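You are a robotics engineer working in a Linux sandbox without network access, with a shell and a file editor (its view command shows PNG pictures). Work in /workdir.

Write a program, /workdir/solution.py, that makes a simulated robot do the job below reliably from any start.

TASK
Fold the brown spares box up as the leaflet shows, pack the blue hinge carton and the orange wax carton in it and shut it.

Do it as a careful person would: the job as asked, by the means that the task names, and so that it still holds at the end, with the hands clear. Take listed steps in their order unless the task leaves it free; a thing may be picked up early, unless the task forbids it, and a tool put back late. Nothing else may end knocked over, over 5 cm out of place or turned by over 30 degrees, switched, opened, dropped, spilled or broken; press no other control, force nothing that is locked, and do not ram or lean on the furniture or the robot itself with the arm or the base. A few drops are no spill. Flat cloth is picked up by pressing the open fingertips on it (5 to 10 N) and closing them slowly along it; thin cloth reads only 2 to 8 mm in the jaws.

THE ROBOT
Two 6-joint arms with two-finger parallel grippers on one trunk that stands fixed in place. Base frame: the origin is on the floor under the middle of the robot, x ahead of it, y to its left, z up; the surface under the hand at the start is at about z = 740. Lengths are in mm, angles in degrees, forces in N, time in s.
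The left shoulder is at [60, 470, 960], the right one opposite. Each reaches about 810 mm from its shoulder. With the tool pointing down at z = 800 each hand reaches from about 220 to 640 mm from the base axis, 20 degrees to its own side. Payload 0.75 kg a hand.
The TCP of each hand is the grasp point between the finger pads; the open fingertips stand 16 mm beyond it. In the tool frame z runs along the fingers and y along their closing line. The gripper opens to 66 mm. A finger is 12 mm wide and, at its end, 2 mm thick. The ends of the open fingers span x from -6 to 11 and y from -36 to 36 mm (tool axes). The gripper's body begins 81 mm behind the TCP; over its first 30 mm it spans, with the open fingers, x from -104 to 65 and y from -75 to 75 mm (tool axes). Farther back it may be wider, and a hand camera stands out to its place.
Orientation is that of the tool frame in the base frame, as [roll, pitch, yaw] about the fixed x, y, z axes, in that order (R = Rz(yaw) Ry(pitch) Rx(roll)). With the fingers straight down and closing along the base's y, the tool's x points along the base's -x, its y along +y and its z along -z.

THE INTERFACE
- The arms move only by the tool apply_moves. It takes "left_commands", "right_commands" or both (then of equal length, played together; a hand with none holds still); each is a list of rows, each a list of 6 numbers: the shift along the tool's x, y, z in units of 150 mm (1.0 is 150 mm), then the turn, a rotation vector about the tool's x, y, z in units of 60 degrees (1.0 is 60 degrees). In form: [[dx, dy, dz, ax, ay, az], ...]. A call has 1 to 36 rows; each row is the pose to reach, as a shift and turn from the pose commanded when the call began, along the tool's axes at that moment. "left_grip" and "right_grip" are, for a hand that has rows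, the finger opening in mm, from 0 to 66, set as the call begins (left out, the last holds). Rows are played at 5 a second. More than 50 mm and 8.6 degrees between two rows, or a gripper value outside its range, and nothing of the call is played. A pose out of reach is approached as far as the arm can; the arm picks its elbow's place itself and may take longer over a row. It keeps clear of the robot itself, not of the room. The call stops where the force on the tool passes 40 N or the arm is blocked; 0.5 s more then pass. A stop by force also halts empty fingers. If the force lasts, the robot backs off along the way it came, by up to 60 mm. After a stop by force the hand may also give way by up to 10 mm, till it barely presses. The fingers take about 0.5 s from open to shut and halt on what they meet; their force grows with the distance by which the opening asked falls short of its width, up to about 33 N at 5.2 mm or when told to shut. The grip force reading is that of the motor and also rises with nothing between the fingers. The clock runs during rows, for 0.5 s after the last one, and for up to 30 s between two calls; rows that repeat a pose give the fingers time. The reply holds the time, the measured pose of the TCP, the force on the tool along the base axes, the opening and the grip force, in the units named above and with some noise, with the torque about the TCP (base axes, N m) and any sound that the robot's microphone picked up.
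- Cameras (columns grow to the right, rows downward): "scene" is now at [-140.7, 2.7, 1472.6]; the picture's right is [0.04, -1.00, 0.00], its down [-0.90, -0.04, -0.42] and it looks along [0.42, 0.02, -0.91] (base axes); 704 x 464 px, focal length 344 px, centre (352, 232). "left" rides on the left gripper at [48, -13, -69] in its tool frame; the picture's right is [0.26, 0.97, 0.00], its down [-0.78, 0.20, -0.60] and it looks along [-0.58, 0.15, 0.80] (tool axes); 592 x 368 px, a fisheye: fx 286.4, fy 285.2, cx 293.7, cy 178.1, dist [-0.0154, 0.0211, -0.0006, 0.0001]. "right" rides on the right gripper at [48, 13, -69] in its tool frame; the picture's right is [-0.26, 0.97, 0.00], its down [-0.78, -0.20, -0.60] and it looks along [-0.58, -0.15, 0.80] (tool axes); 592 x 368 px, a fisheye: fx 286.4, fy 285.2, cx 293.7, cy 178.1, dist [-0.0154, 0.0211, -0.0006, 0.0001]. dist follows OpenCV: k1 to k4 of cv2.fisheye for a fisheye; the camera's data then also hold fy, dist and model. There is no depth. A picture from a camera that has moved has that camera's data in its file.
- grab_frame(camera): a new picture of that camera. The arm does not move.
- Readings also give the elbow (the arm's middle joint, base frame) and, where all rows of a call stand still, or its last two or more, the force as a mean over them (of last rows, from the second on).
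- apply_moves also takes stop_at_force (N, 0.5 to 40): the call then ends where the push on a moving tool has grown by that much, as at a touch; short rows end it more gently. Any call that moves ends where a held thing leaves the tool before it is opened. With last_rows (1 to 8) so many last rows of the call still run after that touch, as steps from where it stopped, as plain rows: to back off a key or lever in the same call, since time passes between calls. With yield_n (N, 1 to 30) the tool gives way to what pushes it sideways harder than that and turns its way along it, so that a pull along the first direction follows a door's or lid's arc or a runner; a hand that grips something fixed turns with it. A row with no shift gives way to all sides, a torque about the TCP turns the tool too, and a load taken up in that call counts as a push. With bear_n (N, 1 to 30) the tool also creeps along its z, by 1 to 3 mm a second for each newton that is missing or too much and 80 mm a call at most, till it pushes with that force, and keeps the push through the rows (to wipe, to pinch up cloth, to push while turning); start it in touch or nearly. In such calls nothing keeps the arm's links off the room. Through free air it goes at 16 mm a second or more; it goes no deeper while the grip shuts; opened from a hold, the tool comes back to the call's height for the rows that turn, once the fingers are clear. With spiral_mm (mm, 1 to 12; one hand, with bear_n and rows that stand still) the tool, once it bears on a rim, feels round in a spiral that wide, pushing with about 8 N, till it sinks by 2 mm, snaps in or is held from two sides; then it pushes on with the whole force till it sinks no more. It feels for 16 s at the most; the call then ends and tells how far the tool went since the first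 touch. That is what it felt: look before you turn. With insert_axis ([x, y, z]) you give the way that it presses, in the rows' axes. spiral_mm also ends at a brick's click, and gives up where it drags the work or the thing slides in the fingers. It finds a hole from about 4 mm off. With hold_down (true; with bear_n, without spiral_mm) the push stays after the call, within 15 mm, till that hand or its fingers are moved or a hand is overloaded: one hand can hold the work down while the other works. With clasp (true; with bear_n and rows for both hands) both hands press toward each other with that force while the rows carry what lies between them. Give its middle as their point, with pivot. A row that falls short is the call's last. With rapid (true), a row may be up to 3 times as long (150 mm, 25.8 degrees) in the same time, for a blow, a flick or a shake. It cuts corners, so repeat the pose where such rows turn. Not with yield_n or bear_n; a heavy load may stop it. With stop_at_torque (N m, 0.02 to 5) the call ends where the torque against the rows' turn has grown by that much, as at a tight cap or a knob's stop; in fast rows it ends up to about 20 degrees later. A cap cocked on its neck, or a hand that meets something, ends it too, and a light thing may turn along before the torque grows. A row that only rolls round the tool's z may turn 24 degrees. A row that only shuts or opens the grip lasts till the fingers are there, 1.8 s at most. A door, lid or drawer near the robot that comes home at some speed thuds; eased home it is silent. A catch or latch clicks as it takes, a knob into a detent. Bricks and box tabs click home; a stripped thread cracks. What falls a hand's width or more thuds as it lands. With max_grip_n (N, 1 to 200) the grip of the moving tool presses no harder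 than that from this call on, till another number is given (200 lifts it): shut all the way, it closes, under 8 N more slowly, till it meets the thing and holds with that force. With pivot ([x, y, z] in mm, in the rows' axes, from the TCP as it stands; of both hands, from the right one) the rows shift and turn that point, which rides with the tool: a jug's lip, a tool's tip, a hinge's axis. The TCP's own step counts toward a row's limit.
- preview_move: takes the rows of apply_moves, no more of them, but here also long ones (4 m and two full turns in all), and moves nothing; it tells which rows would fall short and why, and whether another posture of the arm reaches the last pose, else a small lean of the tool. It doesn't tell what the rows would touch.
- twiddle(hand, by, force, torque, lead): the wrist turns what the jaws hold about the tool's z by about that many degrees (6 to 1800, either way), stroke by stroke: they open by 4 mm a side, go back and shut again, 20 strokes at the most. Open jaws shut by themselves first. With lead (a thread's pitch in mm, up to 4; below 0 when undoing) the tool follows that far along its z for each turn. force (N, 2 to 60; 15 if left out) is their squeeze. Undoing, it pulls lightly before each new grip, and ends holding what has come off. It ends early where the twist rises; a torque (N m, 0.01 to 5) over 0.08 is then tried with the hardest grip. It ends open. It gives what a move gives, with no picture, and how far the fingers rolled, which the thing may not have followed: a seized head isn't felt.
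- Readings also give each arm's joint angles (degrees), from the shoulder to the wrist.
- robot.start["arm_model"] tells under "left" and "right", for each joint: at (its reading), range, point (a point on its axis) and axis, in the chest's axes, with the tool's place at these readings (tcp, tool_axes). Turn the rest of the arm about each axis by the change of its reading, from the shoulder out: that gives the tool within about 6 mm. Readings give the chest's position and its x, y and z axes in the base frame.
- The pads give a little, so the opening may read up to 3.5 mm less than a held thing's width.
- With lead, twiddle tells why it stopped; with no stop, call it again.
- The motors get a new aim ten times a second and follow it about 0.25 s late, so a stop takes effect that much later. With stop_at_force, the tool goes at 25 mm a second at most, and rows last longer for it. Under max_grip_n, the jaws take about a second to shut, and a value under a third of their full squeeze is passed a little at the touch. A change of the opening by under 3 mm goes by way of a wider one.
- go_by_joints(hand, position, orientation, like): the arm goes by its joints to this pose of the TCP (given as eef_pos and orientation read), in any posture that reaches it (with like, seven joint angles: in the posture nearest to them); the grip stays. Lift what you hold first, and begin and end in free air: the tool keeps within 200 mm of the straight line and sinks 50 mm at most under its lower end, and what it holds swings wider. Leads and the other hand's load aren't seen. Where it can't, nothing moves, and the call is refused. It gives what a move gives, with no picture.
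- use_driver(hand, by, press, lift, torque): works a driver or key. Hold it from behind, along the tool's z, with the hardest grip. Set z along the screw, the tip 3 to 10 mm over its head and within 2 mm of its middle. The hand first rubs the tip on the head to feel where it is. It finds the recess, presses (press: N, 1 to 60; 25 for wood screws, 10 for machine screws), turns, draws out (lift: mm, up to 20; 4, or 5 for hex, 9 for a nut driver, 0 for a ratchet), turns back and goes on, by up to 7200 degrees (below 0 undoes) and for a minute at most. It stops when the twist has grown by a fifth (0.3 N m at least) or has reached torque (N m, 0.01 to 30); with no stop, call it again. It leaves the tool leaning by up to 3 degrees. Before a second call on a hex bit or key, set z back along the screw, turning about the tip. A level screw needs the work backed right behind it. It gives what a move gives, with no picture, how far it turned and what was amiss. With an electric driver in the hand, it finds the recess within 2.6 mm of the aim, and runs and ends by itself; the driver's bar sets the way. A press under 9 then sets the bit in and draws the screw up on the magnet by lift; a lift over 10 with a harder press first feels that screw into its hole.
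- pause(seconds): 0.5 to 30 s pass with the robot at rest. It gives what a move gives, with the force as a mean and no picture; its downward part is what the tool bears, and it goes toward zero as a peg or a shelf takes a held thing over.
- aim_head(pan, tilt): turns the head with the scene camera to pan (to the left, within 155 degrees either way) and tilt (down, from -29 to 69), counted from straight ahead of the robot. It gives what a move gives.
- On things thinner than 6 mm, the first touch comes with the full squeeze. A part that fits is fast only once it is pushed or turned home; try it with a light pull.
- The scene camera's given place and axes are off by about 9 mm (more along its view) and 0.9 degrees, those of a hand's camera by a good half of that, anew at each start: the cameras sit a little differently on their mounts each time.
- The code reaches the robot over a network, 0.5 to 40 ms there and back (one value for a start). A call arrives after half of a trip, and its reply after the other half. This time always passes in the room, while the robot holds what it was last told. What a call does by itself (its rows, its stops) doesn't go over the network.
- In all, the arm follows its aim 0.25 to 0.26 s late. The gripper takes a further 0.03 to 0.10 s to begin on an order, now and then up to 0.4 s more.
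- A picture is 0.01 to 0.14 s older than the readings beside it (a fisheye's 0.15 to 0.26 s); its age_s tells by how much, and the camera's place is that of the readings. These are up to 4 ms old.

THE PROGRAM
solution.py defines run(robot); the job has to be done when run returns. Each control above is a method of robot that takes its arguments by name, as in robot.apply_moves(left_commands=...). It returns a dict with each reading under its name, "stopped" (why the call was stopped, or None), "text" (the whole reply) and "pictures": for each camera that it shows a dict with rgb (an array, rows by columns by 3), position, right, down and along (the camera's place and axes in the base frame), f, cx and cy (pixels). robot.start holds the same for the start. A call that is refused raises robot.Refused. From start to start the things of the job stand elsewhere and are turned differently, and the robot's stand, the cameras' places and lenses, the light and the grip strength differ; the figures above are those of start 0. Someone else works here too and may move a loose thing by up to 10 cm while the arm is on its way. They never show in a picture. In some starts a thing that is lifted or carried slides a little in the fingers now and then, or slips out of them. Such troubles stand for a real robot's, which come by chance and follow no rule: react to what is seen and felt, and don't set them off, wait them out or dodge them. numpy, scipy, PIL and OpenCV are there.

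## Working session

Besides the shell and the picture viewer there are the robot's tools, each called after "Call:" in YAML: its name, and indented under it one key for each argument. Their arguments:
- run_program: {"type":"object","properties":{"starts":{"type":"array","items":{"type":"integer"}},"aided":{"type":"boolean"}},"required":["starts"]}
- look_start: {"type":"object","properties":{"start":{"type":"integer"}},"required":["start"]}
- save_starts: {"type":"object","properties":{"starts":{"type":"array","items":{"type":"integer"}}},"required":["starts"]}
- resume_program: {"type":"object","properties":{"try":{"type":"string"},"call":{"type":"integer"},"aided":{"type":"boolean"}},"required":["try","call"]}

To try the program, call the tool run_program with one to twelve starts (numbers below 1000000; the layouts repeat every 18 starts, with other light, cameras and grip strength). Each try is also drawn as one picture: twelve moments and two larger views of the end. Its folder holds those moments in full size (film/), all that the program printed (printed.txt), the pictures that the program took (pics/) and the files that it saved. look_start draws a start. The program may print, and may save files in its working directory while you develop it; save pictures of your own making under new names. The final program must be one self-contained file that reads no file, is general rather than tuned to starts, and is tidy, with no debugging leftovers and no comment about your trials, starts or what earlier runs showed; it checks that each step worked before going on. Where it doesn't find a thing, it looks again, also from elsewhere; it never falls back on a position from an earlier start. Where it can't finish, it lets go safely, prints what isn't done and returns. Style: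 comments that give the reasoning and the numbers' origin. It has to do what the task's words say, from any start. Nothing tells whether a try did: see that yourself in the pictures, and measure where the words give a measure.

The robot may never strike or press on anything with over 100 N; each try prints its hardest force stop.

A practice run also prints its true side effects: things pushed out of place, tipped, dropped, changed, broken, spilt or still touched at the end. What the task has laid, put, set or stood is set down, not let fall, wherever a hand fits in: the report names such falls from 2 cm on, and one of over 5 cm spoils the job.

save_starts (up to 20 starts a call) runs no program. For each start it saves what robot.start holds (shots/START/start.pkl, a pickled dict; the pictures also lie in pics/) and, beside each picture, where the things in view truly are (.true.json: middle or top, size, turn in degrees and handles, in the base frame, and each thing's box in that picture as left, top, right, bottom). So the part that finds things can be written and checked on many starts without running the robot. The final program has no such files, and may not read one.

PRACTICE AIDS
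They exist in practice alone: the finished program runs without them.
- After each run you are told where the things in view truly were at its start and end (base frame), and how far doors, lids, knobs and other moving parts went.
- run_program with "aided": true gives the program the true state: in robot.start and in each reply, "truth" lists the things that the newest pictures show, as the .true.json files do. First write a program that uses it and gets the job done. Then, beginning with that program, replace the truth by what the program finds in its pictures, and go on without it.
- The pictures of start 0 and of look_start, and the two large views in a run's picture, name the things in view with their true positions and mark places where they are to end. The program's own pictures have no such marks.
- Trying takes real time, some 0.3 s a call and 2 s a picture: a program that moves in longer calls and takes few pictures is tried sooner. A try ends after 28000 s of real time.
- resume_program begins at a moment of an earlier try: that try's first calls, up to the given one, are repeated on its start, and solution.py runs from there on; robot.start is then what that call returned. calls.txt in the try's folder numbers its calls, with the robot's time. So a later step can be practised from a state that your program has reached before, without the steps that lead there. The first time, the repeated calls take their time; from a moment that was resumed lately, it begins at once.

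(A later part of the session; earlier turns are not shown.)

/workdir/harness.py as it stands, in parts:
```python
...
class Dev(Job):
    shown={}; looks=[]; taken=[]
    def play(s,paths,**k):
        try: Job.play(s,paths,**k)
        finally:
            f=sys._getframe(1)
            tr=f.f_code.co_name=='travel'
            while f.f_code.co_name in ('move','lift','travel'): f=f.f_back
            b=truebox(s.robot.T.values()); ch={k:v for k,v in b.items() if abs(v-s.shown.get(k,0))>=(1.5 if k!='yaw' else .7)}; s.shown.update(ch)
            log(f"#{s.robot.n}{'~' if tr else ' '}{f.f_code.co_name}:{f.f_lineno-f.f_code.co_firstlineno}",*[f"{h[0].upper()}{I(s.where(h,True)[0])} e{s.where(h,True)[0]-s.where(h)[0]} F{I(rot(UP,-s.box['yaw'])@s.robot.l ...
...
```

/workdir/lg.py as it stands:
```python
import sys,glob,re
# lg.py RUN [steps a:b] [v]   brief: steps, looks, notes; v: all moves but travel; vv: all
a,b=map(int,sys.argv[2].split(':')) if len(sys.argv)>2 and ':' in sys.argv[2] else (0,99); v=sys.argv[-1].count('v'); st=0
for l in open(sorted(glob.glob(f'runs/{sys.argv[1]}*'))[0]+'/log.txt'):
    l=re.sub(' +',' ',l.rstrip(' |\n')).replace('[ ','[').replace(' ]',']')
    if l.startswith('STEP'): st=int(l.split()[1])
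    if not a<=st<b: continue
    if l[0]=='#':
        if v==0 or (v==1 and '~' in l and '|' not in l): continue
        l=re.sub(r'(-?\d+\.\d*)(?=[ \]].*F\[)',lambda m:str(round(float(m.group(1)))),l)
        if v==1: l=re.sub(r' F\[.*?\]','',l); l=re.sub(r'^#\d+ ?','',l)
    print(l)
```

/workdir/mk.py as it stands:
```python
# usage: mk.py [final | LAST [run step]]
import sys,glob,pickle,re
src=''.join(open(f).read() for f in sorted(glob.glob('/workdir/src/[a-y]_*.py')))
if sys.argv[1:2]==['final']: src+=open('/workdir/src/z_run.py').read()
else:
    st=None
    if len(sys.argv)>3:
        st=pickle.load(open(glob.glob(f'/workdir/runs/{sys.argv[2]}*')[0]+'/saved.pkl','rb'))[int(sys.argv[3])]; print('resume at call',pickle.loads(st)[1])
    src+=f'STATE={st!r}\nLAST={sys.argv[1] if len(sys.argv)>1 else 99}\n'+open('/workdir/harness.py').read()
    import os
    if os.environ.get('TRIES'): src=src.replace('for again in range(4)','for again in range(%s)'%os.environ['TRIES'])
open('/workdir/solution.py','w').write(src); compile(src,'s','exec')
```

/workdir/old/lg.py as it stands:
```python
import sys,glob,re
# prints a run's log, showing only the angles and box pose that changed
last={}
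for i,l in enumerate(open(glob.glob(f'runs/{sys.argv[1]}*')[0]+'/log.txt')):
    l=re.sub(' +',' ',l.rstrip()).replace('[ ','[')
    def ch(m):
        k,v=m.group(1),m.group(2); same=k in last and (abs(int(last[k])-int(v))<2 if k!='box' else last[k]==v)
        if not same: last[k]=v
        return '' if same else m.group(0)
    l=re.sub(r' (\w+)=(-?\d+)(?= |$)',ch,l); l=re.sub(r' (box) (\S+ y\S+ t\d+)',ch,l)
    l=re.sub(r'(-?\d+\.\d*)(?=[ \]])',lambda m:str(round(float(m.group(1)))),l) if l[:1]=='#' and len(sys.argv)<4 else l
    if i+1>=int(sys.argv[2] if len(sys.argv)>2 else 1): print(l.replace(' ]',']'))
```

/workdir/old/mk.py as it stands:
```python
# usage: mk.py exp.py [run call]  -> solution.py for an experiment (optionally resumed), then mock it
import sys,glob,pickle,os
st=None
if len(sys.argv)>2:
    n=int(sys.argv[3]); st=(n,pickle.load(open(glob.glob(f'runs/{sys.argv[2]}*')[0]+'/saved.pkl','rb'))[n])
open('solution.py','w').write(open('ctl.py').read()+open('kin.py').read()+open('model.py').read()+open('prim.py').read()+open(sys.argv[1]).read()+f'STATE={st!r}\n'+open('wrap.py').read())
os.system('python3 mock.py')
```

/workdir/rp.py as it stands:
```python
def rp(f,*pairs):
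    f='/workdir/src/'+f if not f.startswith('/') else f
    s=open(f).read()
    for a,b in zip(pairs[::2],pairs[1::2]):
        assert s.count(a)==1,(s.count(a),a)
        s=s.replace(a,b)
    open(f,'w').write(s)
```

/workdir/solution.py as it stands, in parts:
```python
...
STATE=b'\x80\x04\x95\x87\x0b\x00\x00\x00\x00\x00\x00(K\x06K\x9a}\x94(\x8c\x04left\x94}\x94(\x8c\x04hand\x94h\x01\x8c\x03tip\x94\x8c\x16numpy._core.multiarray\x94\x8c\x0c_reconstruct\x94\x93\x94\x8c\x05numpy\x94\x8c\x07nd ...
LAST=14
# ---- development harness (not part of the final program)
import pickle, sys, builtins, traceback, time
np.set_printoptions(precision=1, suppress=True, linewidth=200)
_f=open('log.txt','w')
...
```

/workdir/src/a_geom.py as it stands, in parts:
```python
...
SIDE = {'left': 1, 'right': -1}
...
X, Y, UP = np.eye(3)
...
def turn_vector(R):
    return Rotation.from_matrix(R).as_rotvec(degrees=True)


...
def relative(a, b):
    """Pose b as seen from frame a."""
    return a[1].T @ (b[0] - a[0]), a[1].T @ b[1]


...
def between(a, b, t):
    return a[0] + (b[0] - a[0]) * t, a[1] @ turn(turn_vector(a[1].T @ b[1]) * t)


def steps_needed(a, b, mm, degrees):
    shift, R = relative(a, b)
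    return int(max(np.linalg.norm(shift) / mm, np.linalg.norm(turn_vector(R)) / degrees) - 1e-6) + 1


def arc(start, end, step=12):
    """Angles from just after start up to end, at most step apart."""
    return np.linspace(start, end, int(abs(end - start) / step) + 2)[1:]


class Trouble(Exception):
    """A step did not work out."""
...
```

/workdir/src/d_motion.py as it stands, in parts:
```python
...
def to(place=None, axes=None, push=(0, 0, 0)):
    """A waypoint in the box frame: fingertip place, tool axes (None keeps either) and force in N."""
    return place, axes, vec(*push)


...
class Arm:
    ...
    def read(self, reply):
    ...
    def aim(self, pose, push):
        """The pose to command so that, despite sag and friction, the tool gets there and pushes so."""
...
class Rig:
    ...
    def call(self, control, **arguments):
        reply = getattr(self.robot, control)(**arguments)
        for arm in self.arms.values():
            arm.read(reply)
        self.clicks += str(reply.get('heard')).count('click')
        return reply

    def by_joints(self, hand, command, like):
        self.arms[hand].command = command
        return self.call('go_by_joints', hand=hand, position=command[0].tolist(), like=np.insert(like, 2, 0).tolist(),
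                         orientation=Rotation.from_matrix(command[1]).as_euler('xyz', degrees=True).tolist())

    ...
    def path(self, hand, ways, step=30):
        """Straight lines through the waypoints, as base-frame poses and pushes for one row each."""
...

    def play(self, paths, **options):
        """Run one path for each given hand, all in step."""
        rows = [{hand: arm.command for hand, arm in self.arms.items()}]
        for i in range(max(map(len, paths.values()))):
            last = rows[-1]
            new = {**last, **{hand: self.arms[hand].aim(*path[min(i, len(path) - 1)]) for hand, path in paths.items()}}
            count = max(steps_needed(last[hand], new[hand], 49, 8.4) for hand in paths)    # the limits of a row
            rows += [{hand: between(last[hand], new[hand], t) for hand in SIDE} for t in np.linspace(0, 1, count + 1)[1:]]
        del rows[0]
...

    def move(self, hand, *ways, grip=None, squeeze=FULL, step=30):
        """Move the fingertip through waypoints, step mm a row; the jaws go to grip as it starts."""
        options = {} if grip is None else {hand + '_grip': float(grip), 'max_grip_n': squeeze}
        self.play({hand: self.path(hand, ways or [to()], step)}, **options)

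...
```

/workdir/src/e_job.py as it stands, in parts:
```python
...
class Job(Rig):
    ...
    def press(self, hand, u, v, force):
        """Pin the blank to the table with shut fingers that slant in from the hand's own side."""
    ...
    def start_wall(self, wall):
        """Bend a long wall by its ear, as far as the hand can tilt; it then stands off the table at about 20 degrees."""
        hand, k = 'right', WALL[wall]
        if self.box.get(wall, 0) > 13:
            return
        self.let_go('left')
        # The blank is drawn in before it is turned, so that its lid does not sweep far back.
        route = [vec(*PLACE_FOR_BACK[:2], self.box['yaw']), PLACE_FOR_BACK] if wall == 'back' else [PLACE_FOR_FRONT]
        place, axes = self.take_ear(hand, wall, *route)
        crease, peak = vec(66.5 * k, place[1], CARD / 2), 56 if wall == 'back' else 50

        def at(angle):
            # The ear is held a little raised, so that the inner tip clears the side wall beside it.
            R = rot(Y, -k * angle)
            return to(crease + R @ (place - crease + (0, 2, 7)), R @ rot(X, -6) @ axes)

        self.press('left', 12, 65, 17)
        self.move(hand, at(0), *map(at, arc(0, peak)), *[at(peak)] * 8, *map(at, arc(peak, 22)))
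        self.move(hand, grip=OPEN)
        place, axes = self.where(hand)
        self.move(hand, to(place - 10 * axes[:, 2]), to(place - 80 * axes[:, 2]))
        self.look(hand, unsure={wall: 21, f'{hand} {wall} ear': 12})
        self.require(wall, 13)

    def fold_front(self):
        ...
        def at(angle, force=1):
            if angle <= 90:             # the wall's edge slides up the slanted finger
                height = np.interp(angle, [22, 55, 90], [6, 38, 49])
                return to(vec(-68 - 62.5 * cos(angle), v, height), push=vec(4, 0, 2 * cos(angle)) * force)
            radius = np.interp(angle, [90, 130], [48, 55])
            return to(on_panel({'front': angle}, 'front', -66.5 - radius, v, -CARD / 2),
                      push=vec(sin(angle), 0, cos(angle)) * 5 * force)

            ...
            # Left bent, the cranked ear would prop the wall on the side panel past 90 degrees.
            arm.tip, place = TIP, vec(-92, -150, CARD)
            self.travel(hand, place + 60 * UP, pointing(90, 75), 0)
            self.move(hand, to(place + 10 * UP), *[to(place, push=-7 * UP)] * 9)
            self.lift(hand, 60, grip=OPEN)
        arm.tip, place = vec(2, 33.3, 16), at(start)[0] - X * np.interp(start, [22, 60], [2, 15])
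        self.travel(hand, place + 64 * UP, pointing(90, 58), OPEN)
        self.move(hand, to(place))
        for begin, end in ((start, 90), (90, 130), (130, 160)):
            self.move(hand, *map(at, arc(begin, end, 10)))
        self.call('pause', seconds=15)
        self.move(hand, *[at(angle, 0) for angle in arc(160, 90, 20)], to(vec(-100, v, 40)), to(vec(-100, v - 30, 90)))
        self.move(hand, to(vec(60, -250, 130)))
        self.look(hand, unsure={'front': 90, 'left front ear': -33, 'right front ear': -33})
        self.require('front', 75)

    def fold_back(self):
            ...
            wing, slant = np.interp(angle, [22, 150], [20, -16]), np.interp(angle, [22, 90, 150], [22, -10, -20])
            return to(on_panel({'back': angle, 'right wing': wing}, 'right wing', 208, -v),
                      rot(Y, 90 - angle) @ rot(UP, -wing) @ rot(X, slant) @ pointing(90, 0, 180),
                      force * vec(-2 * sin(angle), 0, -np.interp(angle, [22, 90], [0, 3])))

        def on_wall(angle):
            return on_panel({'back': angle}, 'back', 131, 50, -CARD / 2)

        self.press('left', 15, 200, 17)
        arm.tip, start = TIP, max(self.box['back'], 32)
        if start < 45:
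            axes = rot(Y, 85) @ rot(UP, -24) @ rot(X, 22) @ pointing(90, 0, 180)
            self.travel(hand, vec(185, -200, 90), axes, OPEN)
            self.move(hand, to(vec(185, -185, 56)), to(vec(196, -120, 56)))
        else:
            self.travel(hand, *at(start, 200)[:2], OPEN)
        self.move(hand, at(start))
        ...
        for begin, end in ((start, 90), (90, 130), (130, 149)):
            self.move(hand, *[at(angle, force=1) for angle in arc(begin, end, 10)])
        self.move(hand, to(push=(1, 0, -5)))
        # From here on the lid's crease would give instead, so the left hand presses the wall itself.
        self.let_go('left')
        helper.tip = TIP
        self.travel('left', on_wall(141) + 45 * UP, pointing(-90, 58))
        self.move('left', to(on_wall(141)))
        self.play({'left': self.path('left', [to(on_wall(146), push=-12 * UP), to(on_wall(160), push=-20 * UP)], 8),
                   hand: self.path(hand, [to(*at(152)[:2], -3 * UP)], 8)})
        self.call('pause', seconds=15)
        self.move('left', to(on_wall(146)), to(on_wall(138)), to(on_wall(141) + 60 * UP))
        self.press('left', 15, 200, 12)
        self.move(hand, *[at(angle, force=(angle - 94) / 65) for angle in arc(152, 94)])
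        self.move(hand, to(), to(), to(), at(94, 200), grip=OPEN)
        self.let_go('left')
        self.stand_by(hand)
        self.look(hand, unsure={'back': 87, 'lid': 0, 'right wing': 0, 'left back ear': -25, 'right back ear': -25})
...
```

Call:
resume_program:
  try: "052_start0"
  call: 154
  aided: true

```text
start 0: the program crashed; ended at 258 s after 0 calls; force stops 0; side effects: spares box is still touched; picture: runs/053_start0/film.png
truly, at the start (base frame, mm): brown spares box middle [314.0, 32.0, 741.0], turned -121.0 degrees; blue hinge carton middle [344.0, 340.0, 749.0], turned -114.0 degrees; brown spares box inside top [318.0, 30.0, 743.0], turned -121.0 degrees; orange wax carton middle [314.0, -330.0, 749.0], turned 132.0 degrees; brown spares box left wall top middle [404.0, 182.0, 741.0], turned to 0.0 degrees (shut 90.0, open 0.0); brown spares box left front ear middle [300.0, 197.0, 741.0], turned to -0.0 degrees (shut 90.0, open 0.0); brown spares box left outer wall middle [386.0, 152.0, 741.0], turned to 0.0 degrees (shut 90.0, open 0.0); brown spares box left inner wall middle [422.0, 211.0, 741.0], turned to 0.0 degrees (shut 90.0, open 0.0); brown spares box right outer wall middle [242.0, -88.0, 741.0], turned to 0.0 degrees (shut 90.0, open 0.0); brown spares box right wall top middle [224.0, -118.0, 741.0], turned to 0.0 degrees (shut 90.0, open 0.0); brown spares box right back ear middle [328.0, -134.0, 741.0], turned to 0.0 degrees (shut 90.0, open 0.0); brown spares box right inner wall middle [207.0, -148.0, 741.0], turned to 0.0 degrees (shut 90.0, open 0.0); brown spares box left back ear middle [466.0, 98.0, 741.0], turned to 0.0 degrees (shut 90.0, open 0.0); brown spares box front wall middle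 [230.0, 82.0, 741.0], turned to 0.0 degrees (shut 90.0, open 0.0); brown spares box right front ear middle [162.0, -34.0, 741.0], turned to -0.0 degrees (shut 90.0, open 0.0); brown spares box right lid wing middle [420.0, -172.0, 741.0], turned to 0.0 degrees (shut 90.0, open 0.0)
truly, at the end (base frame, mm): brown spares box middle [354.0, 23.0, 741.0], turned -76.0 degrees; blue hinge carton middle [319.0, 440.0, 749.0], turned 91.0 degrees; brown spares box inside top [358.0, 24.0, 743.0], turned -76.0 degrees; orange wax carton middle [294.0, -277.0, 749.0], turned -90.0 degrees; brown spares box left outer wall middle [320.0, 159.0, 742.0], turned to 0.5 degrees (shut 90.0, open 0.0); brown spares box right front ear middle [296.0, -129.0, 759.0], turned to 11.7 degrees (shut 90.0, open 0.0); brown spares box left wall top middle [312.0, 193.0, 742.0], turned to 0.1 degrees (shut 90.0, open 0.0); brown spares box left back ear middle [414.0, 176.0, 752.0], turned to 0.5 degrees (shut 90.0, open 0.0); brown spares box back wall middle [447.0, 46.0, 752.0], turned to 18.9 degrees (shut 90.0, open 0.0); brown spares box left front ear middle [230.0, 131.0, 753.0], turned to 0.6 degrees (shut 90.0, open 0.0); brown spares box front wall middle [261.0, 0.0, 753.0], turned to 22.3 degrees (shut 90.0, open 0.0); brown spares box right outer wall middle [387.0, -113.0, 742.0], turned to 0.0 degrees (shut 90.0, open 0.0); brown spares box right wall top middle [395.0, -147.0, 742.0], turned to -0.0 degrees (shut 90.0, open 0.0); brown spares box left inner wall middle [304.0, 226.0, 742.0], turned to 0.0 degrees (shut 90.0, open 0.0); brown spares box right inner wall middle [404.0, -180.0, 742.0], turned to -0.0 degrees (shut 90.0, open 0.0); brown spares box right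 back ear middle [476.0, -85.0, 757.0], turned to 11.7 degrees (shut 90.0, open 0.0)
truly, parts that move: brown spares box left wall top turns from 90 (shut) to 0 (open) degrees: 0 at the start, 0 to 0.1 on the way, 0.1 at the end; brown spares box left front ear turns from 90 (shut) to 0 (open) degrees: -0 at the start, -0 to 0.6 on the way, 0.6 at the end; brown spares box left outer wall turns from 90 (shut) to 0 (open) degrees: 0 at the start, 0 to 0.6 on the way, 0.5 at the end; brown spares box left inner wall turns from 90 (shut) to 0 (open) degrees: 0 at the start, 0 to 0 on the way, 0 at the end; brown spares box right outer wall turns from 90 (shut) to 0 (open) degrees: 0 at the start, 0 to 0.1 on the way, 0 at the end; brown spares box right wall top turns from 90 (shut) to 0 (open) degrees: 0 at the start, 0 to 0 on the way, -0 at the end; brown spares box right back ear turns from 90 (shut) to 0 (open) degrees: 0 at the start, 0 to 32.5 on the way, 11.7 at the end; brown spares box right inner wall turns from 90 (shut) to 0 (open) degrees: 0 at the start, 0 to 0 on the way, -0 at the end
Traceback (most recent call last):
  File "solution.py", line 1565, in run
    job=Dev(r); Dev.by_joints=Dev.byj; steps=job.steps(); saved={}; first=0
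  File "solution.py", line 787, in __init__
    super().__init__(robot)
    ~~~~~~~~~~~~~~~~^^^^^^^
  File "solution.py", line 635, in __init__
    self.arms = {hand: Arm(hand, robot.start) for hand in SIDE}
                       ~~~^^^^^^^^^^^^^^^^^^^
  File "solution.py", line 590, in __init__
    self.mount = relative(self.stated, stated_pose(start['pictures'][hand]))
                                                   ~~~~~~~~~~~~~~~~~^^^^^^
KeyError: 'left'
```

```bash
cd /workdir; python3 - <<'E'
from rp import rp
rp('/workdir/harness.py',
"""    if STATE: Dev.by_joints=lambda *a:0
""","""    if STATE:
        Dev.by_joints=lambda *a:0; P=dict(position=[0,0,0],right=[1,0,0],down=[0,1,0],along=[0,0,1]); r.start={'t':0,**r.start,'pictures':dict(left=P,right=P)}; r.last=r.start
        for h in SIDE:
            for k,v in (('_eef_pos',[300,0,900]),('_orientation',[180,0,180]),('_grip_width',0),('_joint angles',[0]*7)): r.start.setdefault(h+k,v)
""")
rp('e_job.py',"'left back ear': -25, 'right back ear': -25","'left back ear': -30, 'right back ear': -30")
E
TRIES=1 python3 mk.py 14 052 6
```

```text
resume at call 154
```

Call:
resume_program:
  try: "052_start0"
  call: 154
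  aided: true

```text
start 0: the program ran to its end; ended at 350 s after 40 calls; force stops 1, the hardest at 41 N; side effects: none; picture: runs/054_start0/film.png
truly, at the start (base frame, mm): brown spares box middle [314.0, 32.0, 741.0], turned -121.0 degrees; blue hinge carton middle [344.0, 340.0, 749.0], turned -114.0 degrees; brown spares box inside top [318.0, 30.0, 743.0], turned -121.0 degrees; orange wax carton middle [314.0, -330.0, 749.0], turned 132.0 degrees; brown spares box left wall top middle [404.0, 182.0, 741.0], turned to 0.0 degrees (shut 90.0, open 0.0); brown spares box left front ear middle [300.0, 197.0, 741.0], turned to -0.0 degrees (shut 90.0, open 0.0); brown spares box left outer wall middle [386.0, 152.0, 741.0], turned to 0.0 degrees (shut 90.0, open 0.0); brown spares box left inner wall middle [422.0, 211.0, 741.0], turned to 0.0 degrees (shut 90.0, open 0.0); brown spares box right outer wall middle [242.0, -88.0, 741.0], turned to 0.0 degrees (shut 90.0, open 0.0); brown spares box right wall top middle [224.0, -118.0, 741.0], turned to 0.0 degrees (shut 90.0, open 0.0); brown spares box right back ear middle [328.0, -134.0, 741.0], turned to 0.0 degrees (shut 90.0, open 0.0); brown spares box right inner wall middle [207.0, -148.0, 741.0], turned to 0.0 degrees (shut 90.0, open 0.0); brown spares box left back ear middle [466.0, 98.0, 741.0], turned to 0.0 degrees (shut 90.0, open 0.0); brown spares box front wall middle [230.0, 82.0, 741.0], turned to 0.0 degrees (shut 90.0, open 0.0); brown spares box right front ear middle [162.0, -34.0, 741.0], turned to -0.0 degrees (shut 90.0, open 0.0); brown spares box right lid wing middle [420.0, -172.0, 741.0], turned to 0.0 degrees (shut 90.0, open 0.0)
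truly, at the end (base frame, mm): brown spares box middle [346.0, -12.0, 741.0], turned -83.0 degrees; blue hinge carton middle [319.0, 440.0, 749.0], turned 91.0 degrees; brown spares box inside top [350.0, -12.0, 743.0], turned -83.0 degrees; orange wax carton middle [291.0, -278.0, 749.0], turned -87.0 degrees; brown spares box right lid wing middle [439.0, -122.0, 870.0], turned to 1.4 degrees (shut 90.0, open 0.0); brown spares box left lid wing middle [409.0, 117.0, 870.0], turned to 0.4 degrees (shut 90.0, open 0.0); brown spares box right inner wall middle [372.0, -220.0, 742.0], turned to 0.1 degrees (shut 90.0, open 0.0); brown spares box right wall top middle [368.0, -186.0, 742.0], turned to 0.8 degrees (shut 90.0, open 0.0); brown spares box left inner wall middle [320.0, 195.0, 742.0], turned to 0.5 degrees (shut 90.0, open 0.0); brown spares box right front ear middle [283.0, -152.0, 772.0], turned to -28.9 degrees (shut 90.0, open 0.0); brown spares box right back ear middle [434.0, -137.0, 771.0], turned to -4.0 degrees (shut 90.0, open 0.0); brown spares box right outer wall middle [364.0, -151.0, 742.0], turned to 0.1 degrees (shut 90.0, open 0.0); brown spares box left wall top middle [325.0, 161.0, 742.0], turned to -0.5 degrees (shut 90.0, open 0.0); brown spares box left back ear middle [403.0, 131.0, 771.0], turned to -8.3 degrees (shut 90.0, open 0.0); brown spares box left outer wall middle [329.0, 127.0, 742.0], turned to 0.0 degrees (shut 90.0, open 0.0); brown spares box left front ear middle [250.0, 108.0, 772.0], turned to -28.9 degrees (shut 90.0, open 0.0)
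truly, parts that move: brown spares box left wall top turns from 90 (shut) to 0 (open) degrees: 0 at the start, -0.7 to 0.1 on the way, -0.5 at the end; brown spares box left front ear turns from 90 (shut) to 0 (open) degrees: -0 at the start, -55 to 0.6 on the way, -28.9 at the end; brown spares box left outer wall turns from 90 (shut) to 0 (open) degrees: 0 at the start, -0.2 to 1.8 on the way, 0 at the end; brown spares box left inner wall turns from 90 (shut) to 0 (open) degrees: 0 at the start, 0 to 0.8 on the way, 0.5 at the end; brown spares box right outer wall turns from 90 (shut) to 0 (open) degrees: 0 at the start, -1.6 to 0.7 on the way, 0.1 at the end; brown spares box right wall top turns from 90 (shut) to 0 (open) degrees: 0 at the start, 0 to 1.3 on the way, 0.8 at the end; brown spares box right back ear turns from 90 (shut) to 0 (open) degrees: 0 at the start, -20.7 to 11.7 on the way, -4 at the end; brown spares box right inner wall turns from 90 (shut) to 0 (open) degrees: 0 at the start, 0 to 0.2 on the way, 0.1 at the end
Trying to fold up the back wall: stopped in row 3 (left hand): the force on the tool passed its limit at 41 N (the readings are from after the stop); the commanded pose is now the measured one
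gave up fold up the back wall
```

```bash
cd /workdir; python3 lg.py 054 v | cut -c1-150
```

```text
STEP 6 fold up the front wall after call 154 t=258
press:10 L[6 67 4] e[1 -2 1] w0.0 | x=354 y=23 yaw=14 rfe=12 back=19 front=22 rbe=12
fold_front:19 R[-93 -151 3] e[-1 -2 0] w0.0 | rfe=-0 front=0
fold_front:20 R[-91 -152 61] e[1 -2 -2] w65.9 | rfe=6 front=10
fold_front:23 R[-129 -42 6] e[-1 0 0] w65.9
fold_front:25 R[-69 -37 51] e[-1 5 2] w65.9 | x=366 y=26 yaw=17 front=76
fold_front:25 R[-33 -38 45] e[-1 4 1] w65.9 | front=116 ro=-2
fold_front:25 R[-19 -39 28] e[-4 3 6] w65.9 | rfe=-17 lfe=-16 front=144 ro=0
fold_front:27 R[-99 -72 90] e[1 0 0] w65.9 | rfe=-29 lfe=-29 front=92
fold_front:28 R[60 -252 129] e[0 -2 -1] w65.9
LOOK0 #169 [368. 21.8 16.5] err [0.8 -4.8 -1.2] front=91/92 lfe=-32/-29 rfe=-31/-29
STEP 7 fold up the back wall after call 169 t=294
press:10 L[17 199 3] e[2 -1 0] w0.0 | x=364 y=33
fold_back:19 R[195 -117 55] e[-1 3 -1] w65.9
fold_back:22 R[183 -120 81] e[0 -2 -1] w65.9 | back=23
fold_back:23 R[185 -122 82] e[2 -3 0] w2.3 | tilt=2 lo=2 back=26 ro=-2 lid=3 rw=14
fold_back:27 R[68 -123 141] e[2 -3 -2] w2.3 | tilt=0 lo=-0 ro=-0 lid=7 rw=2
fold_back:27 R[-21 -122 114] e[0 -2 1] w2.3 | rbe=1 rw=-8
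fold_back:27 R[-51 -121 82] e[1 -2 2] w3.1 | lbe=-4 rbe=-4
fold_back:28 R[-51 -121 82] e[1 -2 2] w3.1 | lbe=-5 rbe=-5
let_go:9 L[14 201 72] e[-1 1 -1] w0.0 | rbe=-7
~fold_back:32 L[15 50 87] e[-2 0 -1] w0.0 | lbe=-8 back=140 lid=12
fold_back:33 L[18 49 46] e[0 -1 2] w0.0 | rbe=-9 lid=10 rw=-10
STOP 184 stopped in row 3 (left hand): the force on the tool passed its limit at 41 N (the readings
fold_back:34 L[17 50 41] e[10 0 16] w0 R[-55 -122 73] e[1 -3 0] w3.1 | lbe=-19 back=145 rbe=-20
PRINT Trying to fold up the back wall: stopped in row 3 (left hand): the force on the tool passed its limit at 41 N (the readings are from after the s
BYJ 185 left back_off
back_off:10 L[19 50 41] e[2 1 0] w16.0 | x=359 yaw=19 rw=-9
back_off:13 L[18 49 129] e[1 0 -1] w16.0
BYJ 189 right back_off
back_off:10 R[-54 -121 75] e[1 0 2] w19.1 | y=35 lbe=-14 back=140 rbe=-14 lid=6 rw=5
back_off:15 R[-69 -194 114] e[1 -1 0] w19.1 | x=344 y=-4 yaw=8 back=93 rbe=-4 lid=1 rw=1
~stand_by:5 R[-105 -293 189] e[1 0 -1] w65.9 | x=346 y=-12 lbe=-8
PRINT gave up fold up the back wall
```

```bash
cd /workdir && python3 lg.py 054 vv | grep -E "press|fold_front:(19|25)|fold_back:(2[78]|3[234])" | cut -c1-170; python3 lg.py 052 3:6 vv | grep -E "press|crank:1[245]|wall:17"| cut -c1-170;  grep -h -E "on wall|over|wait|^#[0-9]+ up| 94 " runs/03[6-9]*/log.txt | cut -c1-220 | tail -8
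```

```text
#155 press:10 L[6 67 4] e[1 -2 1] F[-3 6 23] w0.0 | x=354 y=23 yaw=14 rfe=12 back=19 front=22 rbe=12
#157 fold_front:19 R[-93 -151 3] e[-1 -2 0] F[0 -1 18] w0.0 | rfe=-0 front=0
#161 fold_front:25 R[-69 -37 51] e[-1 5 2] F[-15 -6 4] w65.9 | x=366 y=26 yaw=17 front=76
#162 fold_front:25 R[-33 -38 45] e[-1 4 1] F[-15 -7 7] w65.9 | front=116 ro=-2
#163 fold_front:25 R[-19 -39 28] e[-4 3 6] F[-21 -14 23] w65.9 | rfe=-17 lfe=-16 front=144 ro=0
#170 press:10 L[17 199 3] e[2 -1 0] F[0 0 22] w0.0 | x=364 y=33
#177 fold_back:27 R[68 -123 141] e[2 -3 -2] F[17 1 -7] w2.3 | tilt=0 lo=-0 ro=-0 lid=7 rw=2
#178 fold_back:27 R[-21 -122 114] e[0 -2 1] F[9 -1 -3] w2.3 | rbe=1 rw=-8
#179 fold_back:27 R[-51 -121 82] e[1 -2 2] F[8 -2 -2] w3.1 | lbe=-4 rbe=-4
#180 fold_back:28 R[-51 -121 82] e[1 -2 2] F[2 -2 3] w3.1 | lbe=-5 rbe=-5
#182~fold_back:32 L[15 50 87] e[-2 0 -1] F[-4 9 4] w0.0 | lbe=-8 back=140 lid=12
#183 fold_back:33 L[18 49 46] e[0 -1 2] F[1 1 7] w0.0 | rbe=-9 lid=10 rw=-10
#184 fold_back:34 L[17 50 41] e[10 0 16] F[-2 3 0] w0 R[-55 -122 73] e[1 -3 0] F[0 -1 1] w3.1 | lbe=-19 back=145 rbe=-20
#91 crank:12 R[87 -105 2] e[-1 1 -1] F[1 2 10] w65.9
#92 crank:14 R[87 -107 2] e[-1 -1 -1] F[-1 -1 13] w60.5
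#93 crank:15 R[87 -106 2] e[-1 0 -1] F[0 -18 14] w58.9 | rbe=32
#121~press:6 L[11 65 73] e[-1 0 0] F[-2 9 5] w0.0 | x=314
#122 press:8 L[10 66 3] e[-2 1 0] F[-2 10 31] w0.0 | rbe=10
#124 start_wall:17 R[90 -137 20] e[0 -3 -2] F[-13 -8 3] w54.2 | rbe=17 back=22
#135 crank:12 R[-89 -106 1] e[-1 -1 -2] F[5 4 21] w65.9 | back=20
#136 crank:14 R[-89 -107 1] e[-1 -2 -2] F[-8 -6 20] w60.5 | y=23
#137 crank:15 R[-89 -107 1] e[-1 -1 -2] F[-9 -9 21] w59.3 | rfe=32
#146~press:6 L[12 66 72] e[0 1 -1] F[-7 8 3] w0.0
#147 press:8 L[12 65 3] e[0 0 0] F[-5 10 29] w0.0 | y=23 rfe=10
#149 start_wall:17 R[-90 -137 21] e[0 -3 -2] F[13 8 -8] w54.2 | front=22 rfe=18
#84 over L [17.8 55.  27.4] e[11.4  5.   2.5] F[ 2  8 30] w0.0 R [ -54.6 -122.6   71. ] e[ 0.9 -3.4 -2.4] F[-1 -2  8] w3.1 box 341,27,741 y20 t0 bw=145 fw=93 lbe=-16 l=10 rbe=-16 rfe=-37 rlw=-8 
#85 wait box 340,27,741 y19 t0 bw=156 fw=93 lbe=-60 l=-6 rbe=-60 rfe=-37 rlw=-13 
#86 up L [ 16.2  52.6 103.7] e[-1.1  2.6  0.5] F[ 1  1 -8] w0.0 box 338,29,741 y20 t0 bw=152 fw=93 lbe=-51 rbe=-51 rfe=-37 rlw=-10 
#89 94 R [  49.8 -111.9  141.5] e[-6.9  8.1 -1.1] F[-11   1   4] w2.4 box 338,29,746 y20 t0 lbe=-31 lfe=-37 liw=3 low=-5 lwt=2 l=2 rbe=-31 rlw=3 
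#120 wait box 428,11,741 y1 t0 bw=81 fw=90 lbe=-31 lfe=-36 rbe=145 rfe=-37 
#127 wait box 438,16,741 y6 t0 bw=82 fw=82 lbe=-31 lfe=-36 liw=16 rbe=80 rfe=154 riw=16 
#150 wait box 440,16,742 y7 t0 bw=86 fw=90 lbe=-31 lfe=-36 rbe=90 rfe=90 riw=121 row=90 rwt=58 
#149 wait box 443,19,741 y8 t0 bw=86 fw=90 lbe=-31 lfe=-36 rbe=81 rfe=86 riw=105 rwt=18 
```

```bash
cd /workdir && python3 - <<'E'
from rp import rp
s=open('src/d_motion.py').read()
a=s.index("    def play(self"); b=s.index("    def move(self")
s=s[:a]+'''    def play(self, paths, patience=4, **options):
        """Run one path for each given hand, all in step."""
        last, rows = {hand: self.arms[hand].command for hand in paths}, []
        for i in range(max(map(len, paths.values()))):
            new = {hand: self.arms[hand].aim(*path[min(i, len(path) - 1)]) for hand, path in paths.items()}
            count = max(steps_needed(last[hand], new[hand], 49, 8.4) for hand in paths)    # the limits of a row
            rows += [(i, {hand: between(last[hand], new[hand], t) for hand in paths})
                     for t in np.linspace(0, 1, count + 1)[1:]]
            last = new
        for first in range(0, len(rows), 30):
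            batch, commands = rows[first:first + 30], {}
            for hand in paths:
                changes = [relative(self.arms[hand].command, row[hand]) for _, row in batch]
                commands[hand + '_commands'] = [np.r_[p / 150, turn_vector(R) / 60].tolist() for p, R in changes]
                self.arms[hand].command = batch[-1][1][hand]
            reply = self.call('apply_moves', **commands, **options)
            stopped = reply['stopped'] or next((key for key in reply if 'out of reach' in key), None)
            if stopped:
                i = batch[int(stopped.split()[3]) - 1 if 'in row' in stopped else -1][0]
                rest = {hand: path[min(i, len(path) - 1):] for hand, path in paths.items()}
                return self.go_on(rest, stopped, patience, options)

    def go_on(self, paths, stopped, patience, options):
        """Play the rest after a harmless stop: card that folds away from the jaws counts as a lost
        load, and an intended push can pass the force limit, as the joints' friction adds to its reading."""
        aims = {hand: paths.get(hand, [(arm.goal, arm.push)]) for hand, arm in self.arms.items()}
        overloaded = [hand for hand in SIDE if 'force' in stopped and hand in stopped and aims[hand][0][1].any()]
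        if not patience or not (overloaded or 'held thing' in stopped):
            raise Trouble(stopped)
        for hand in overloaded:
            aims[hand] = [(pose, 0.7 * push) for pose, push in aims[hand]]
        # Any stop makes both arms give up their commands, so they get them anew, the holding one first.
        for hand in sorted(SIDE, key=lambda hand: hand in paths):
            arm = self.arms[hand]
            if hand in paths:
                arm.aimed = arm.q
            self.by_joints(hand, arm.aim(*aims[hand][0]), arm.q)
        self.play({hand: aims[hand] for hand in paths}, patience - 1, **options)

'''+s[b:]
open('src/d_motion.py','w').write(s)
rp('/workdir/harness.py',"def play(s,paths,**k):\n        try: Job.play(s,paths,**k)","def play(s,paths,*a,**k):\n        if a: return Job.play(s,paths,*a,**k)\n        try: Job.play(s,paths,**k)")
rp('e_job.py',
"self.press('left', 12, 65, 17)","self.press('left', 12, 65, 16)",
"self.press('left', 15, 200, 17)","self.press('left', 15, 200, 16)",
"""        for begin, end in ((start, 90), (90, 130), (130, 160)):
            self.move(hand, *map(at, arc(begin, end, 10)))
        self.call('pause', seconds=15)
        self.move(hand, *[at(angle, 0) for""","""        for begin, end, step in ((start, 90, 10), (90, 135, 10), (135, 160, 2)):
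            self.move(hand, *map(at, arc(begin, end, step)))
        self.call('pause', seconds=15)
        self.move(hand, *[at(angle, 0) for""",
"to(on_wall(160), push=-20 * UP)], 8),","to(on_wall(160), push=-18 * UP)], 1.2),",
"-3 * UP)], 8)})","-3 * UP)], 1)})")
E
TRIES=1 python3 mk.py 14 054 7
```

```text
resume at call 169
```

```bash
cd /workdir && head -3 runs/054_start0/calls.txt; tail -1 runs/054_start0/calls.txt
```

```text
1 3.8 s apply_moves
2 8.1 s apply_moves
3 9.3 s aim_head
194 350.3 s apply_moves
```

Call:
resume_program:
  try: "054_start0"
  call: 169
  aided: true

```text
start 0: the program ran to its end; ended at 598 s after 154 calls; force stops 0; side effects: spares box front is still touched; picture: runs/055_start0/film.png
truly, at the start (base frame, mm): brown spares box middle [314.0, 32.0, 741.0], turned -121.0 degrees; blue hinge carton middle [344.0, 340.0, 749.0], turned -114.0 degrees; brown spares box inside top [318.0, 30.0, 743.0], turned -121.0 degrees; orange wax carton middle [314.0, -330.0, 749.0], turned 132.0 degrees; brown spares box left wall top middle [404.0, 182.0, 741.0], turned to 0.0 degrees (shut 90.0, open 0.0); brown spares box left front ear middle [300.0, 197.0, 741.0], turned to -0.0 degrees (shut 90.0, open 0.0); brown spares box left outer wall middle [386.0, 152.0, 741.0], turned to 0.0 degrees (shut 90.0, open 0.0); brown spares box left inner wall middle [422.0, 211.0, 741.0], turned to 0.0 degrees (shut 90.0, open 0.0); brown spares box right outer wall middle [242.0, -88.0, 741.0], turned to 0.0 degrees (shut 90.0, open 0.0); brown spares box right wall top middle [224.0, -118.0, 741.0], turned to 0.0 degrees (shut 90.0, open 0.0); brown spares box right back ear middle [328.0, -134.0, 741.0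], turned to 0.0 degrees (shut 90.0, open 0.0); brown spares box right inner wall middle [207.0, -148.0, 741.0], turned to 0.0 degrees (shut 90.0, open 0.0); brown spares box left back ear middle [466.0, 98.0, 741.0], turned to 0.0 degrees (shut 90.0, open 0.0); brown spares box front wall middle [230.0, 82.0, 741.0], turned to 0.0 degrees (shut 90.0, open 0.0); brown spares box right front ear middle [162.0, -34.0, 741.0], turned to -0.0 degrees (shut 90.0, open 0.0); brown spares box right lid wing middle [420.0, -172.0, 741.0], turned to 0.0 degrees (shut 90.0, open 0.0)
truly, at the end (base frame, mm): brown spares box middle [429.0, 6.0, 742.0], turned -90.0 degrees; blue hinge carton middle [319.0, 440.0, 749.0], turned 91.0 degrees; brown spares box inside top [433.0, 6.0, 743.0], turned -90.0 degrees; orange wax carton middle [294.0, -277.0, 749.0], turned -90.0 degrees; brown spares box front wall middle [362.0, 5.0, 773.0], turned to 90.0 degrees (shut 90.0, open 0.0); brown spares box right inner wall middle [429.0, -96.0, 774.0], turned to 97.2 degrees (shut 90.0, open 0.0); brown spares box right outer wall middle [429.0, -103.0, 773.0], turned to 89.6 degrees (shut 90.0, open 0.0); brown spares box right wall top middle [429.0, -100.0, 805.0], turned to 82.1 degrees (shut 90.0, open 0.0); brown spares box right back ear middle [468.0, -99.0, 774.0], turned to 89.6 degrees (shut 90.0, open 0.0); brown spares box back wall middle [497.0, 6.0, 773.0], turned to 86.0 degrees (shut 90.0, open 0.0); brown spares box right lid wing middle [504.0, -115.0, 871.0], turned to 1.1 degrees (shut 90.0, open 0.0); brown spares box lid middle [504.0, 6.0, 869.0], turned to 0.1 degrees (shut 90.0, open 0.0); brown spares box left inner wall middle [428.0, 107.0, 774.0],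 turned to 96.9 degrees (shut 90.0, open 0.0); brown spares box left wall top middle [428.0, 111.0, 805.0], turned to 82.4 degrees (shut 90.0, open 0.0); brown spares box left outer wall middle [428.0, 114.0, 773.0], turned to 89.6 degrees (shut 90.0, open 0.0); brown spares box tuck flap middle [510.0, 6.0, 962.0], turned to -0.0 degrees (shut 90.0, open 0.0)
truly, parts that move: brown spares box left wall top turns from 90 (shut) to 0 (open) degrees: 0 at the start, -0.9 to 99 on the way, 82.4 at the end; brown spares box left front ear turns from 90 (shut) to 0 (open) degrees: -0 at the start, -55 to 147.8 on the way, 89.6 at the end; brown spares box left outer wall turns from 90 (shut) to 0 (open) degrees: 0 at the start, -3.1 to 90.4 on the way, 89.6 at the end; brown spares box left inner wall turns from 90 (shut) to 0 (open) degrees: 0 at the start, 0 to 109.3 on the way, 96.9 at the end; brown spares box right outer wall turns from 90 (shut) to 0 (open) degrees: 0 at the start, -2.8 to 90.4 on the way, 89.6 at the end; brown spares box right wall top turns from 90 (shut) to 0 (open) degrees: 0 at the start, -0.8 to 98.8 on the way, 82.1 at the end; brown spares box right back ear turns from 90 (shut) to 0 (open) degrees: 0 at the start, -68.5 to 142.6 on the way, 89.6 at the end; brown spares box right inner wall turns from 90 (shut) to 0 (open) degrees: 0 at the start, 0 to 110.1 on the way, 97.2 at the end
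```

```bash
cd /workdir; python3 lg.py 055 v | cut -c1-150 | tail -n +11
```

```text
~fold_back:32 L[16 50 88] e[-2 0 -1] w0.0 | x=365 rbe=-11 back=141 lid=11 front=91
fold_back:33 L[18 49 44] e[1 -1 1] w0.0 | lbe=-10
fold_back:34 L[17 54 28] e[11 4 3] w0 R[-54 -122 69] e[1 -3 -4] w2.7 | x=356 y=31 yaw=21 lbe=-32 rbe=-32 back=150 lid=3
fold_back:37 L[18 50 103] e[1 0 0] w0.0 | x=353 lbe=-57 rbe=-57 rw=-10 back=154 lid=-0 front=90
~press:5 L[15 199 73] e[0 -1 0] w0.0 | lbe=-54 rbe=-54
press:10 L[15 202 3] e[0 2 0] w0.0
fold_back:39 R[52 -115 139] e[-5 5 -4] w2.3 | li=2 lo=-3 lbe=-38 rbe=-38 rw=2
fold_back:40 R[58 -202 145] e[1 -2 2] w65.9 | lo=-0 back=93
let_go:9 L[15 201 72] e[0 1 -1] w0.0
LOOK0 #196 [354.1 25.9 20.6] err [0.9 -5.5 -0.9] back=93/93 lid=0/0 lbe=-38/-38 rfe=-35/-29 rbe=-37/-38 rw=3/1
STEP 8 fold in the left ears after call 196 t=372
LOOK1 #201 [353.6 25.9 20.1] err [0.4 -5.5 -1.4]
clamp_front:10 R[-66 -61 23] e[1 1 -1] w44.1
clamp_front:11 R[-65 -61 22] e[1 1 -2] w2.0 | x=355 y=33
drag:8 R[-24 -84 24] e[1 0 -1] w2.0 | x=427 y=7 yaw=1
clamp_front:16 R[-65 -62 23] e[1 0 -2] w2.0
LOOK2 #208 [425.6 -1.3 -0.3] err [-1.6 -7.3 -1.3] lfe=-28/-29 lbe=-36/-38
fold_ears:24 L[112 132 21] e[0 1 0] w0.0 | lbe=-36
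fold_ears:26 L[19 117 29] e[0 -1 1] w0.0 | lbe=80
fold_ears:26 L[36 68 29] e[0 1 0] w0.0 | lbe=144 back=88
fold_ears:28 L[25 150 78] e[1 0 -1] w0.0 | lbe=81 back=86
fold_ears:24 L[-108 137 21] e[0 0 0] w0.0
fold_ears:26 L[-20 118 28] e[0 0 0] w0.0 | lfe=82
fold_ears:26 L[-38 66 28] e[-2 -1 -1] w0.0 | lfe=148
fold_ears:28 L[-23 150 79] e[2 0 1] w0.0 | lfe=82
LOOK3 #224 [426.6 -1.5 -0.3] err [-1. -7.5 -1.1] lfe=75/82 lbe=79/81
STEP 9 fold in the right ears after call 224 t=425
let_go:6 R[-65 -60 23] e[3 1 -2] w2.0 | x=429 yaw=0
let_go:7 R[-103 -88 99] e[0 2 -1] w29.6
LOOK4 #231 [428.8 -0.4 -1.] err [-0.8 -6.8 -1.3] lfe=75/82 lbe=30/81
clamp_front:10 L[-68 64 23] e[-2 2 -2] w44.1
clamp_front:11 L[-68 63 23] e[-1 1 -1] w2.0
clamp_front:16 L[-67 62 23] e[-1 0 -1] w2.0
LOOK5 #237 [428.6 -0.5 -0.5] err [-0.6 -7.1 -1.] lbe=53/81 rfe=-27/-29 rbe=-39/-38
fold_ears:24 R[114 -130 20] e[1 -1 -2] w0.0 | rbe=-33
fold_ears:26 R[19 -116 29] e[-1 2 0] w0.0 | rbe=80
fold_ears:26 R[35 -67 29] e[0 0 0] w0.0 | rbe=142 back=84
fold_ears:28 R[26 -149 79] e[2 0 0] w0.0 | rbe=79
fold_ears:24 R[-108 -138 21] e[-1 0 0] w0.0
fold_ears:26 R[-20 -117 29] e[0 0 0] w0.0 | rfe=81
fold_ears:26 R[-38 -66 28] e[-3 2 -1] w0.0 | rfe=146
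fold_ears:28 R[-23 -149 77] e[1 1 -2] w0.0 | rfe=81
LOOK6 #253 [428.7 -0.8 -0.4] err [-0.5 -7.4 -0.9] lbe=55/80 rfe=77/81 rbe=79/79
STEP 10 raise the right wall after call 253 t=483
LOOK7 #257 [429.7 -0.1 -0.8] err [0.5 -6.7 -1.3] lbe=55/80
crank:12 R[-9 -178 1] e[-1 0 -2] w65.9 | rt=-0
crank:14 R[-9 -177 1] e[-1 0 -2] w60.5
crank:15 R[-9 -177 1] e[-1 0 -2] w58.9 | ri=30 rt=2
crank:18 R[-6 -177 53] e[2 0 0] w65.5 | ri=9 rt=-1
raise_side:10 R[-5 -237 1] e[1 -4 -1] w65.9
raise_side:12 R[-3 -211 63] e[2 5 2] w65.9 | ri=25 rt=11 ro=16
raise_side:14 R[-6 -105 84] e[0 1 -1] w65.5 | ri=15 rt=5 rbe=90 ro=89 rfe=90
raise_side:17 R[-4 -78 65] e[2 6 4] w65.5 | ri=28 rt=71
raise_side:19 R[-5 -160 114] e[1 0 -1] w65.5 | ri=12 rt=34 rbe=81 ro=46 rfe=87
LOOK8 #270 [430.5 0.8 -0.2] err [0.7 -6.4 -1.2] lfe=89/82 ro=45/46 rt=39/34 ri=7/12
STEP 11 lock the right wall after call 270 t=511
lock_side:9 R[-5 -153 74] e[1 0 0] w27.7 | rt=37
lock_side:10 R[-4 -87 63] e[2 -2 0] w27.7 | ri=28 rt=77 rbe=90 ro=90 rfe=90
lock_side:12 R[-3 -109 15] e[3 1 1] w28.9 | ri=59 rt=99 back=86
lock_side:17 R[-4 -106 19] e[2 -1 -5] w8.2 | ri=110 rt=70
lock_side:18 R[-5 -106 21] e[1 -1 -3] w9.0 | front=91
NOTE 277 heard click, click
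lock_side:19 R[-7 -106 7] e[-1 0 -4] w9.4 | ri=98 rt=82
lock_side:22 R[-7 -109 3] e[-1 -4 -7] w30.4
lock_side:23 R[-5 -107 90] e[1 -2 0] w30.4
LOOK9 #283 [427.4 -0.6 -0.8] err [-1.2 -7.2 -1.1] lfe=89/82 rfe=97/90 rbe=102/90 ro=97/90 rt=116/82 ri=62/97
STEP 12 raise the left wall after call 283 t=530
let_go:6 L[-66 63 23] e[-1 1 -1] w2.0
let_go:7 L[-99 91 100] e[1 -2 0] w29.6
LOOK10 #290 [426.8 -1.1 -0.7] err [-1.8 -7.7 -1.] rfe=97/90 rbe=102/90 ro=97/90 rt=116/82 ri=62/97
clamp_front:10 R[-65 -62 24] e[1 0 0] w44.1
clamp_front:11 R[-65 -62 23] e[1 0 -1] w2.0
clamp_front:16 R[-66 -62 23] e[1 0 -1] w2.0
LOOK11 #297 [427.7 -1. -1.1] err [-0.9 -7.2 -1.3] rfe=99/90 rbe=102/90 ro=97/90 rt=118/82 ri=66/97
crank:12 L[-9 178 2] e[-1 1 -1] w65.9
crank:14 L[-8 179 2] e[0 2 -1] w60.1
crank:15 L[-8 178 3] e[0 1 0] w58.5 | li=32
crank:18 L[-6 179 54] e[2 1 1] w65.5 | li=10
raise_side:10 L[-6 238 1] e[0 5 -1] w65.9
raise_side:12 L[-4 212 62] e[1 -4 1] w65.9 | li=25 lt=11 lo=16
raise_side:14 L[-8 105 84] e[-2 -1 -1] w65.5 | li=16 lt=5 lo=90 lbe=90 lfe=90 front=89
raise_side:17 L[-6 76 65] e[0 -8 4] w65.5 | y=5 yaw=-1 li=24 lt=74
raise_side:19 L[-6 160 114] e[0 0 -1] w65.5 | li=13 lt=35 lo=46 lbe=83 lfe=86
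LOOK12 #310 [429.5 -2.3 -2.] err [-0.9 -6.9 -1.3] lo=45/46 lt=41/35 li=8/13 rfe=98/90 rbe=101/90 ro=95/90 rt=110/82 ri=65/97
STEP 13 lock the left wall after call 310 t=578
lock_side:9 L[-6 154 74] e[0 1 0] w27.7 | lt=37
lock_side:10 L[-5 89 62] e[1 4 -1] w27.7 | li=20 lt=88 lo=90 lbe=90 lfe=90
lock_side:12 L[-3 110 16] e[3 0 2] w28.5 | li=60 lt=99
lock_side:17 L[-7 106 18] e[-1 1 -6] w8.2 | li=109 lt=71
lock_side:18 L[-7 107 19] e[-1 2 -5] w9.0 | yaw=0
NOTE 317 heard click, click
lock_side:19 L[-8 107 5] e[-2 1 -5] w9.4 | li=98 lt=83
lock_side:22 L[-8 109 3] e[-2 4 -7] w30.0
lock_side:23 L[-6 106 90] e[0 1 0] w30.4
LOOK13 #323 [427.5 -2.3 -0.9] err [-1.1 -7.9 -1.2] lfe=96/90 lbe=102/90 lo=88/90 rfe=98/90 rbe=101/90 ro=96/90 ri=64/97 rw=7/1
STEP 14 pack the blue hinge carton after call 323 t=598
```

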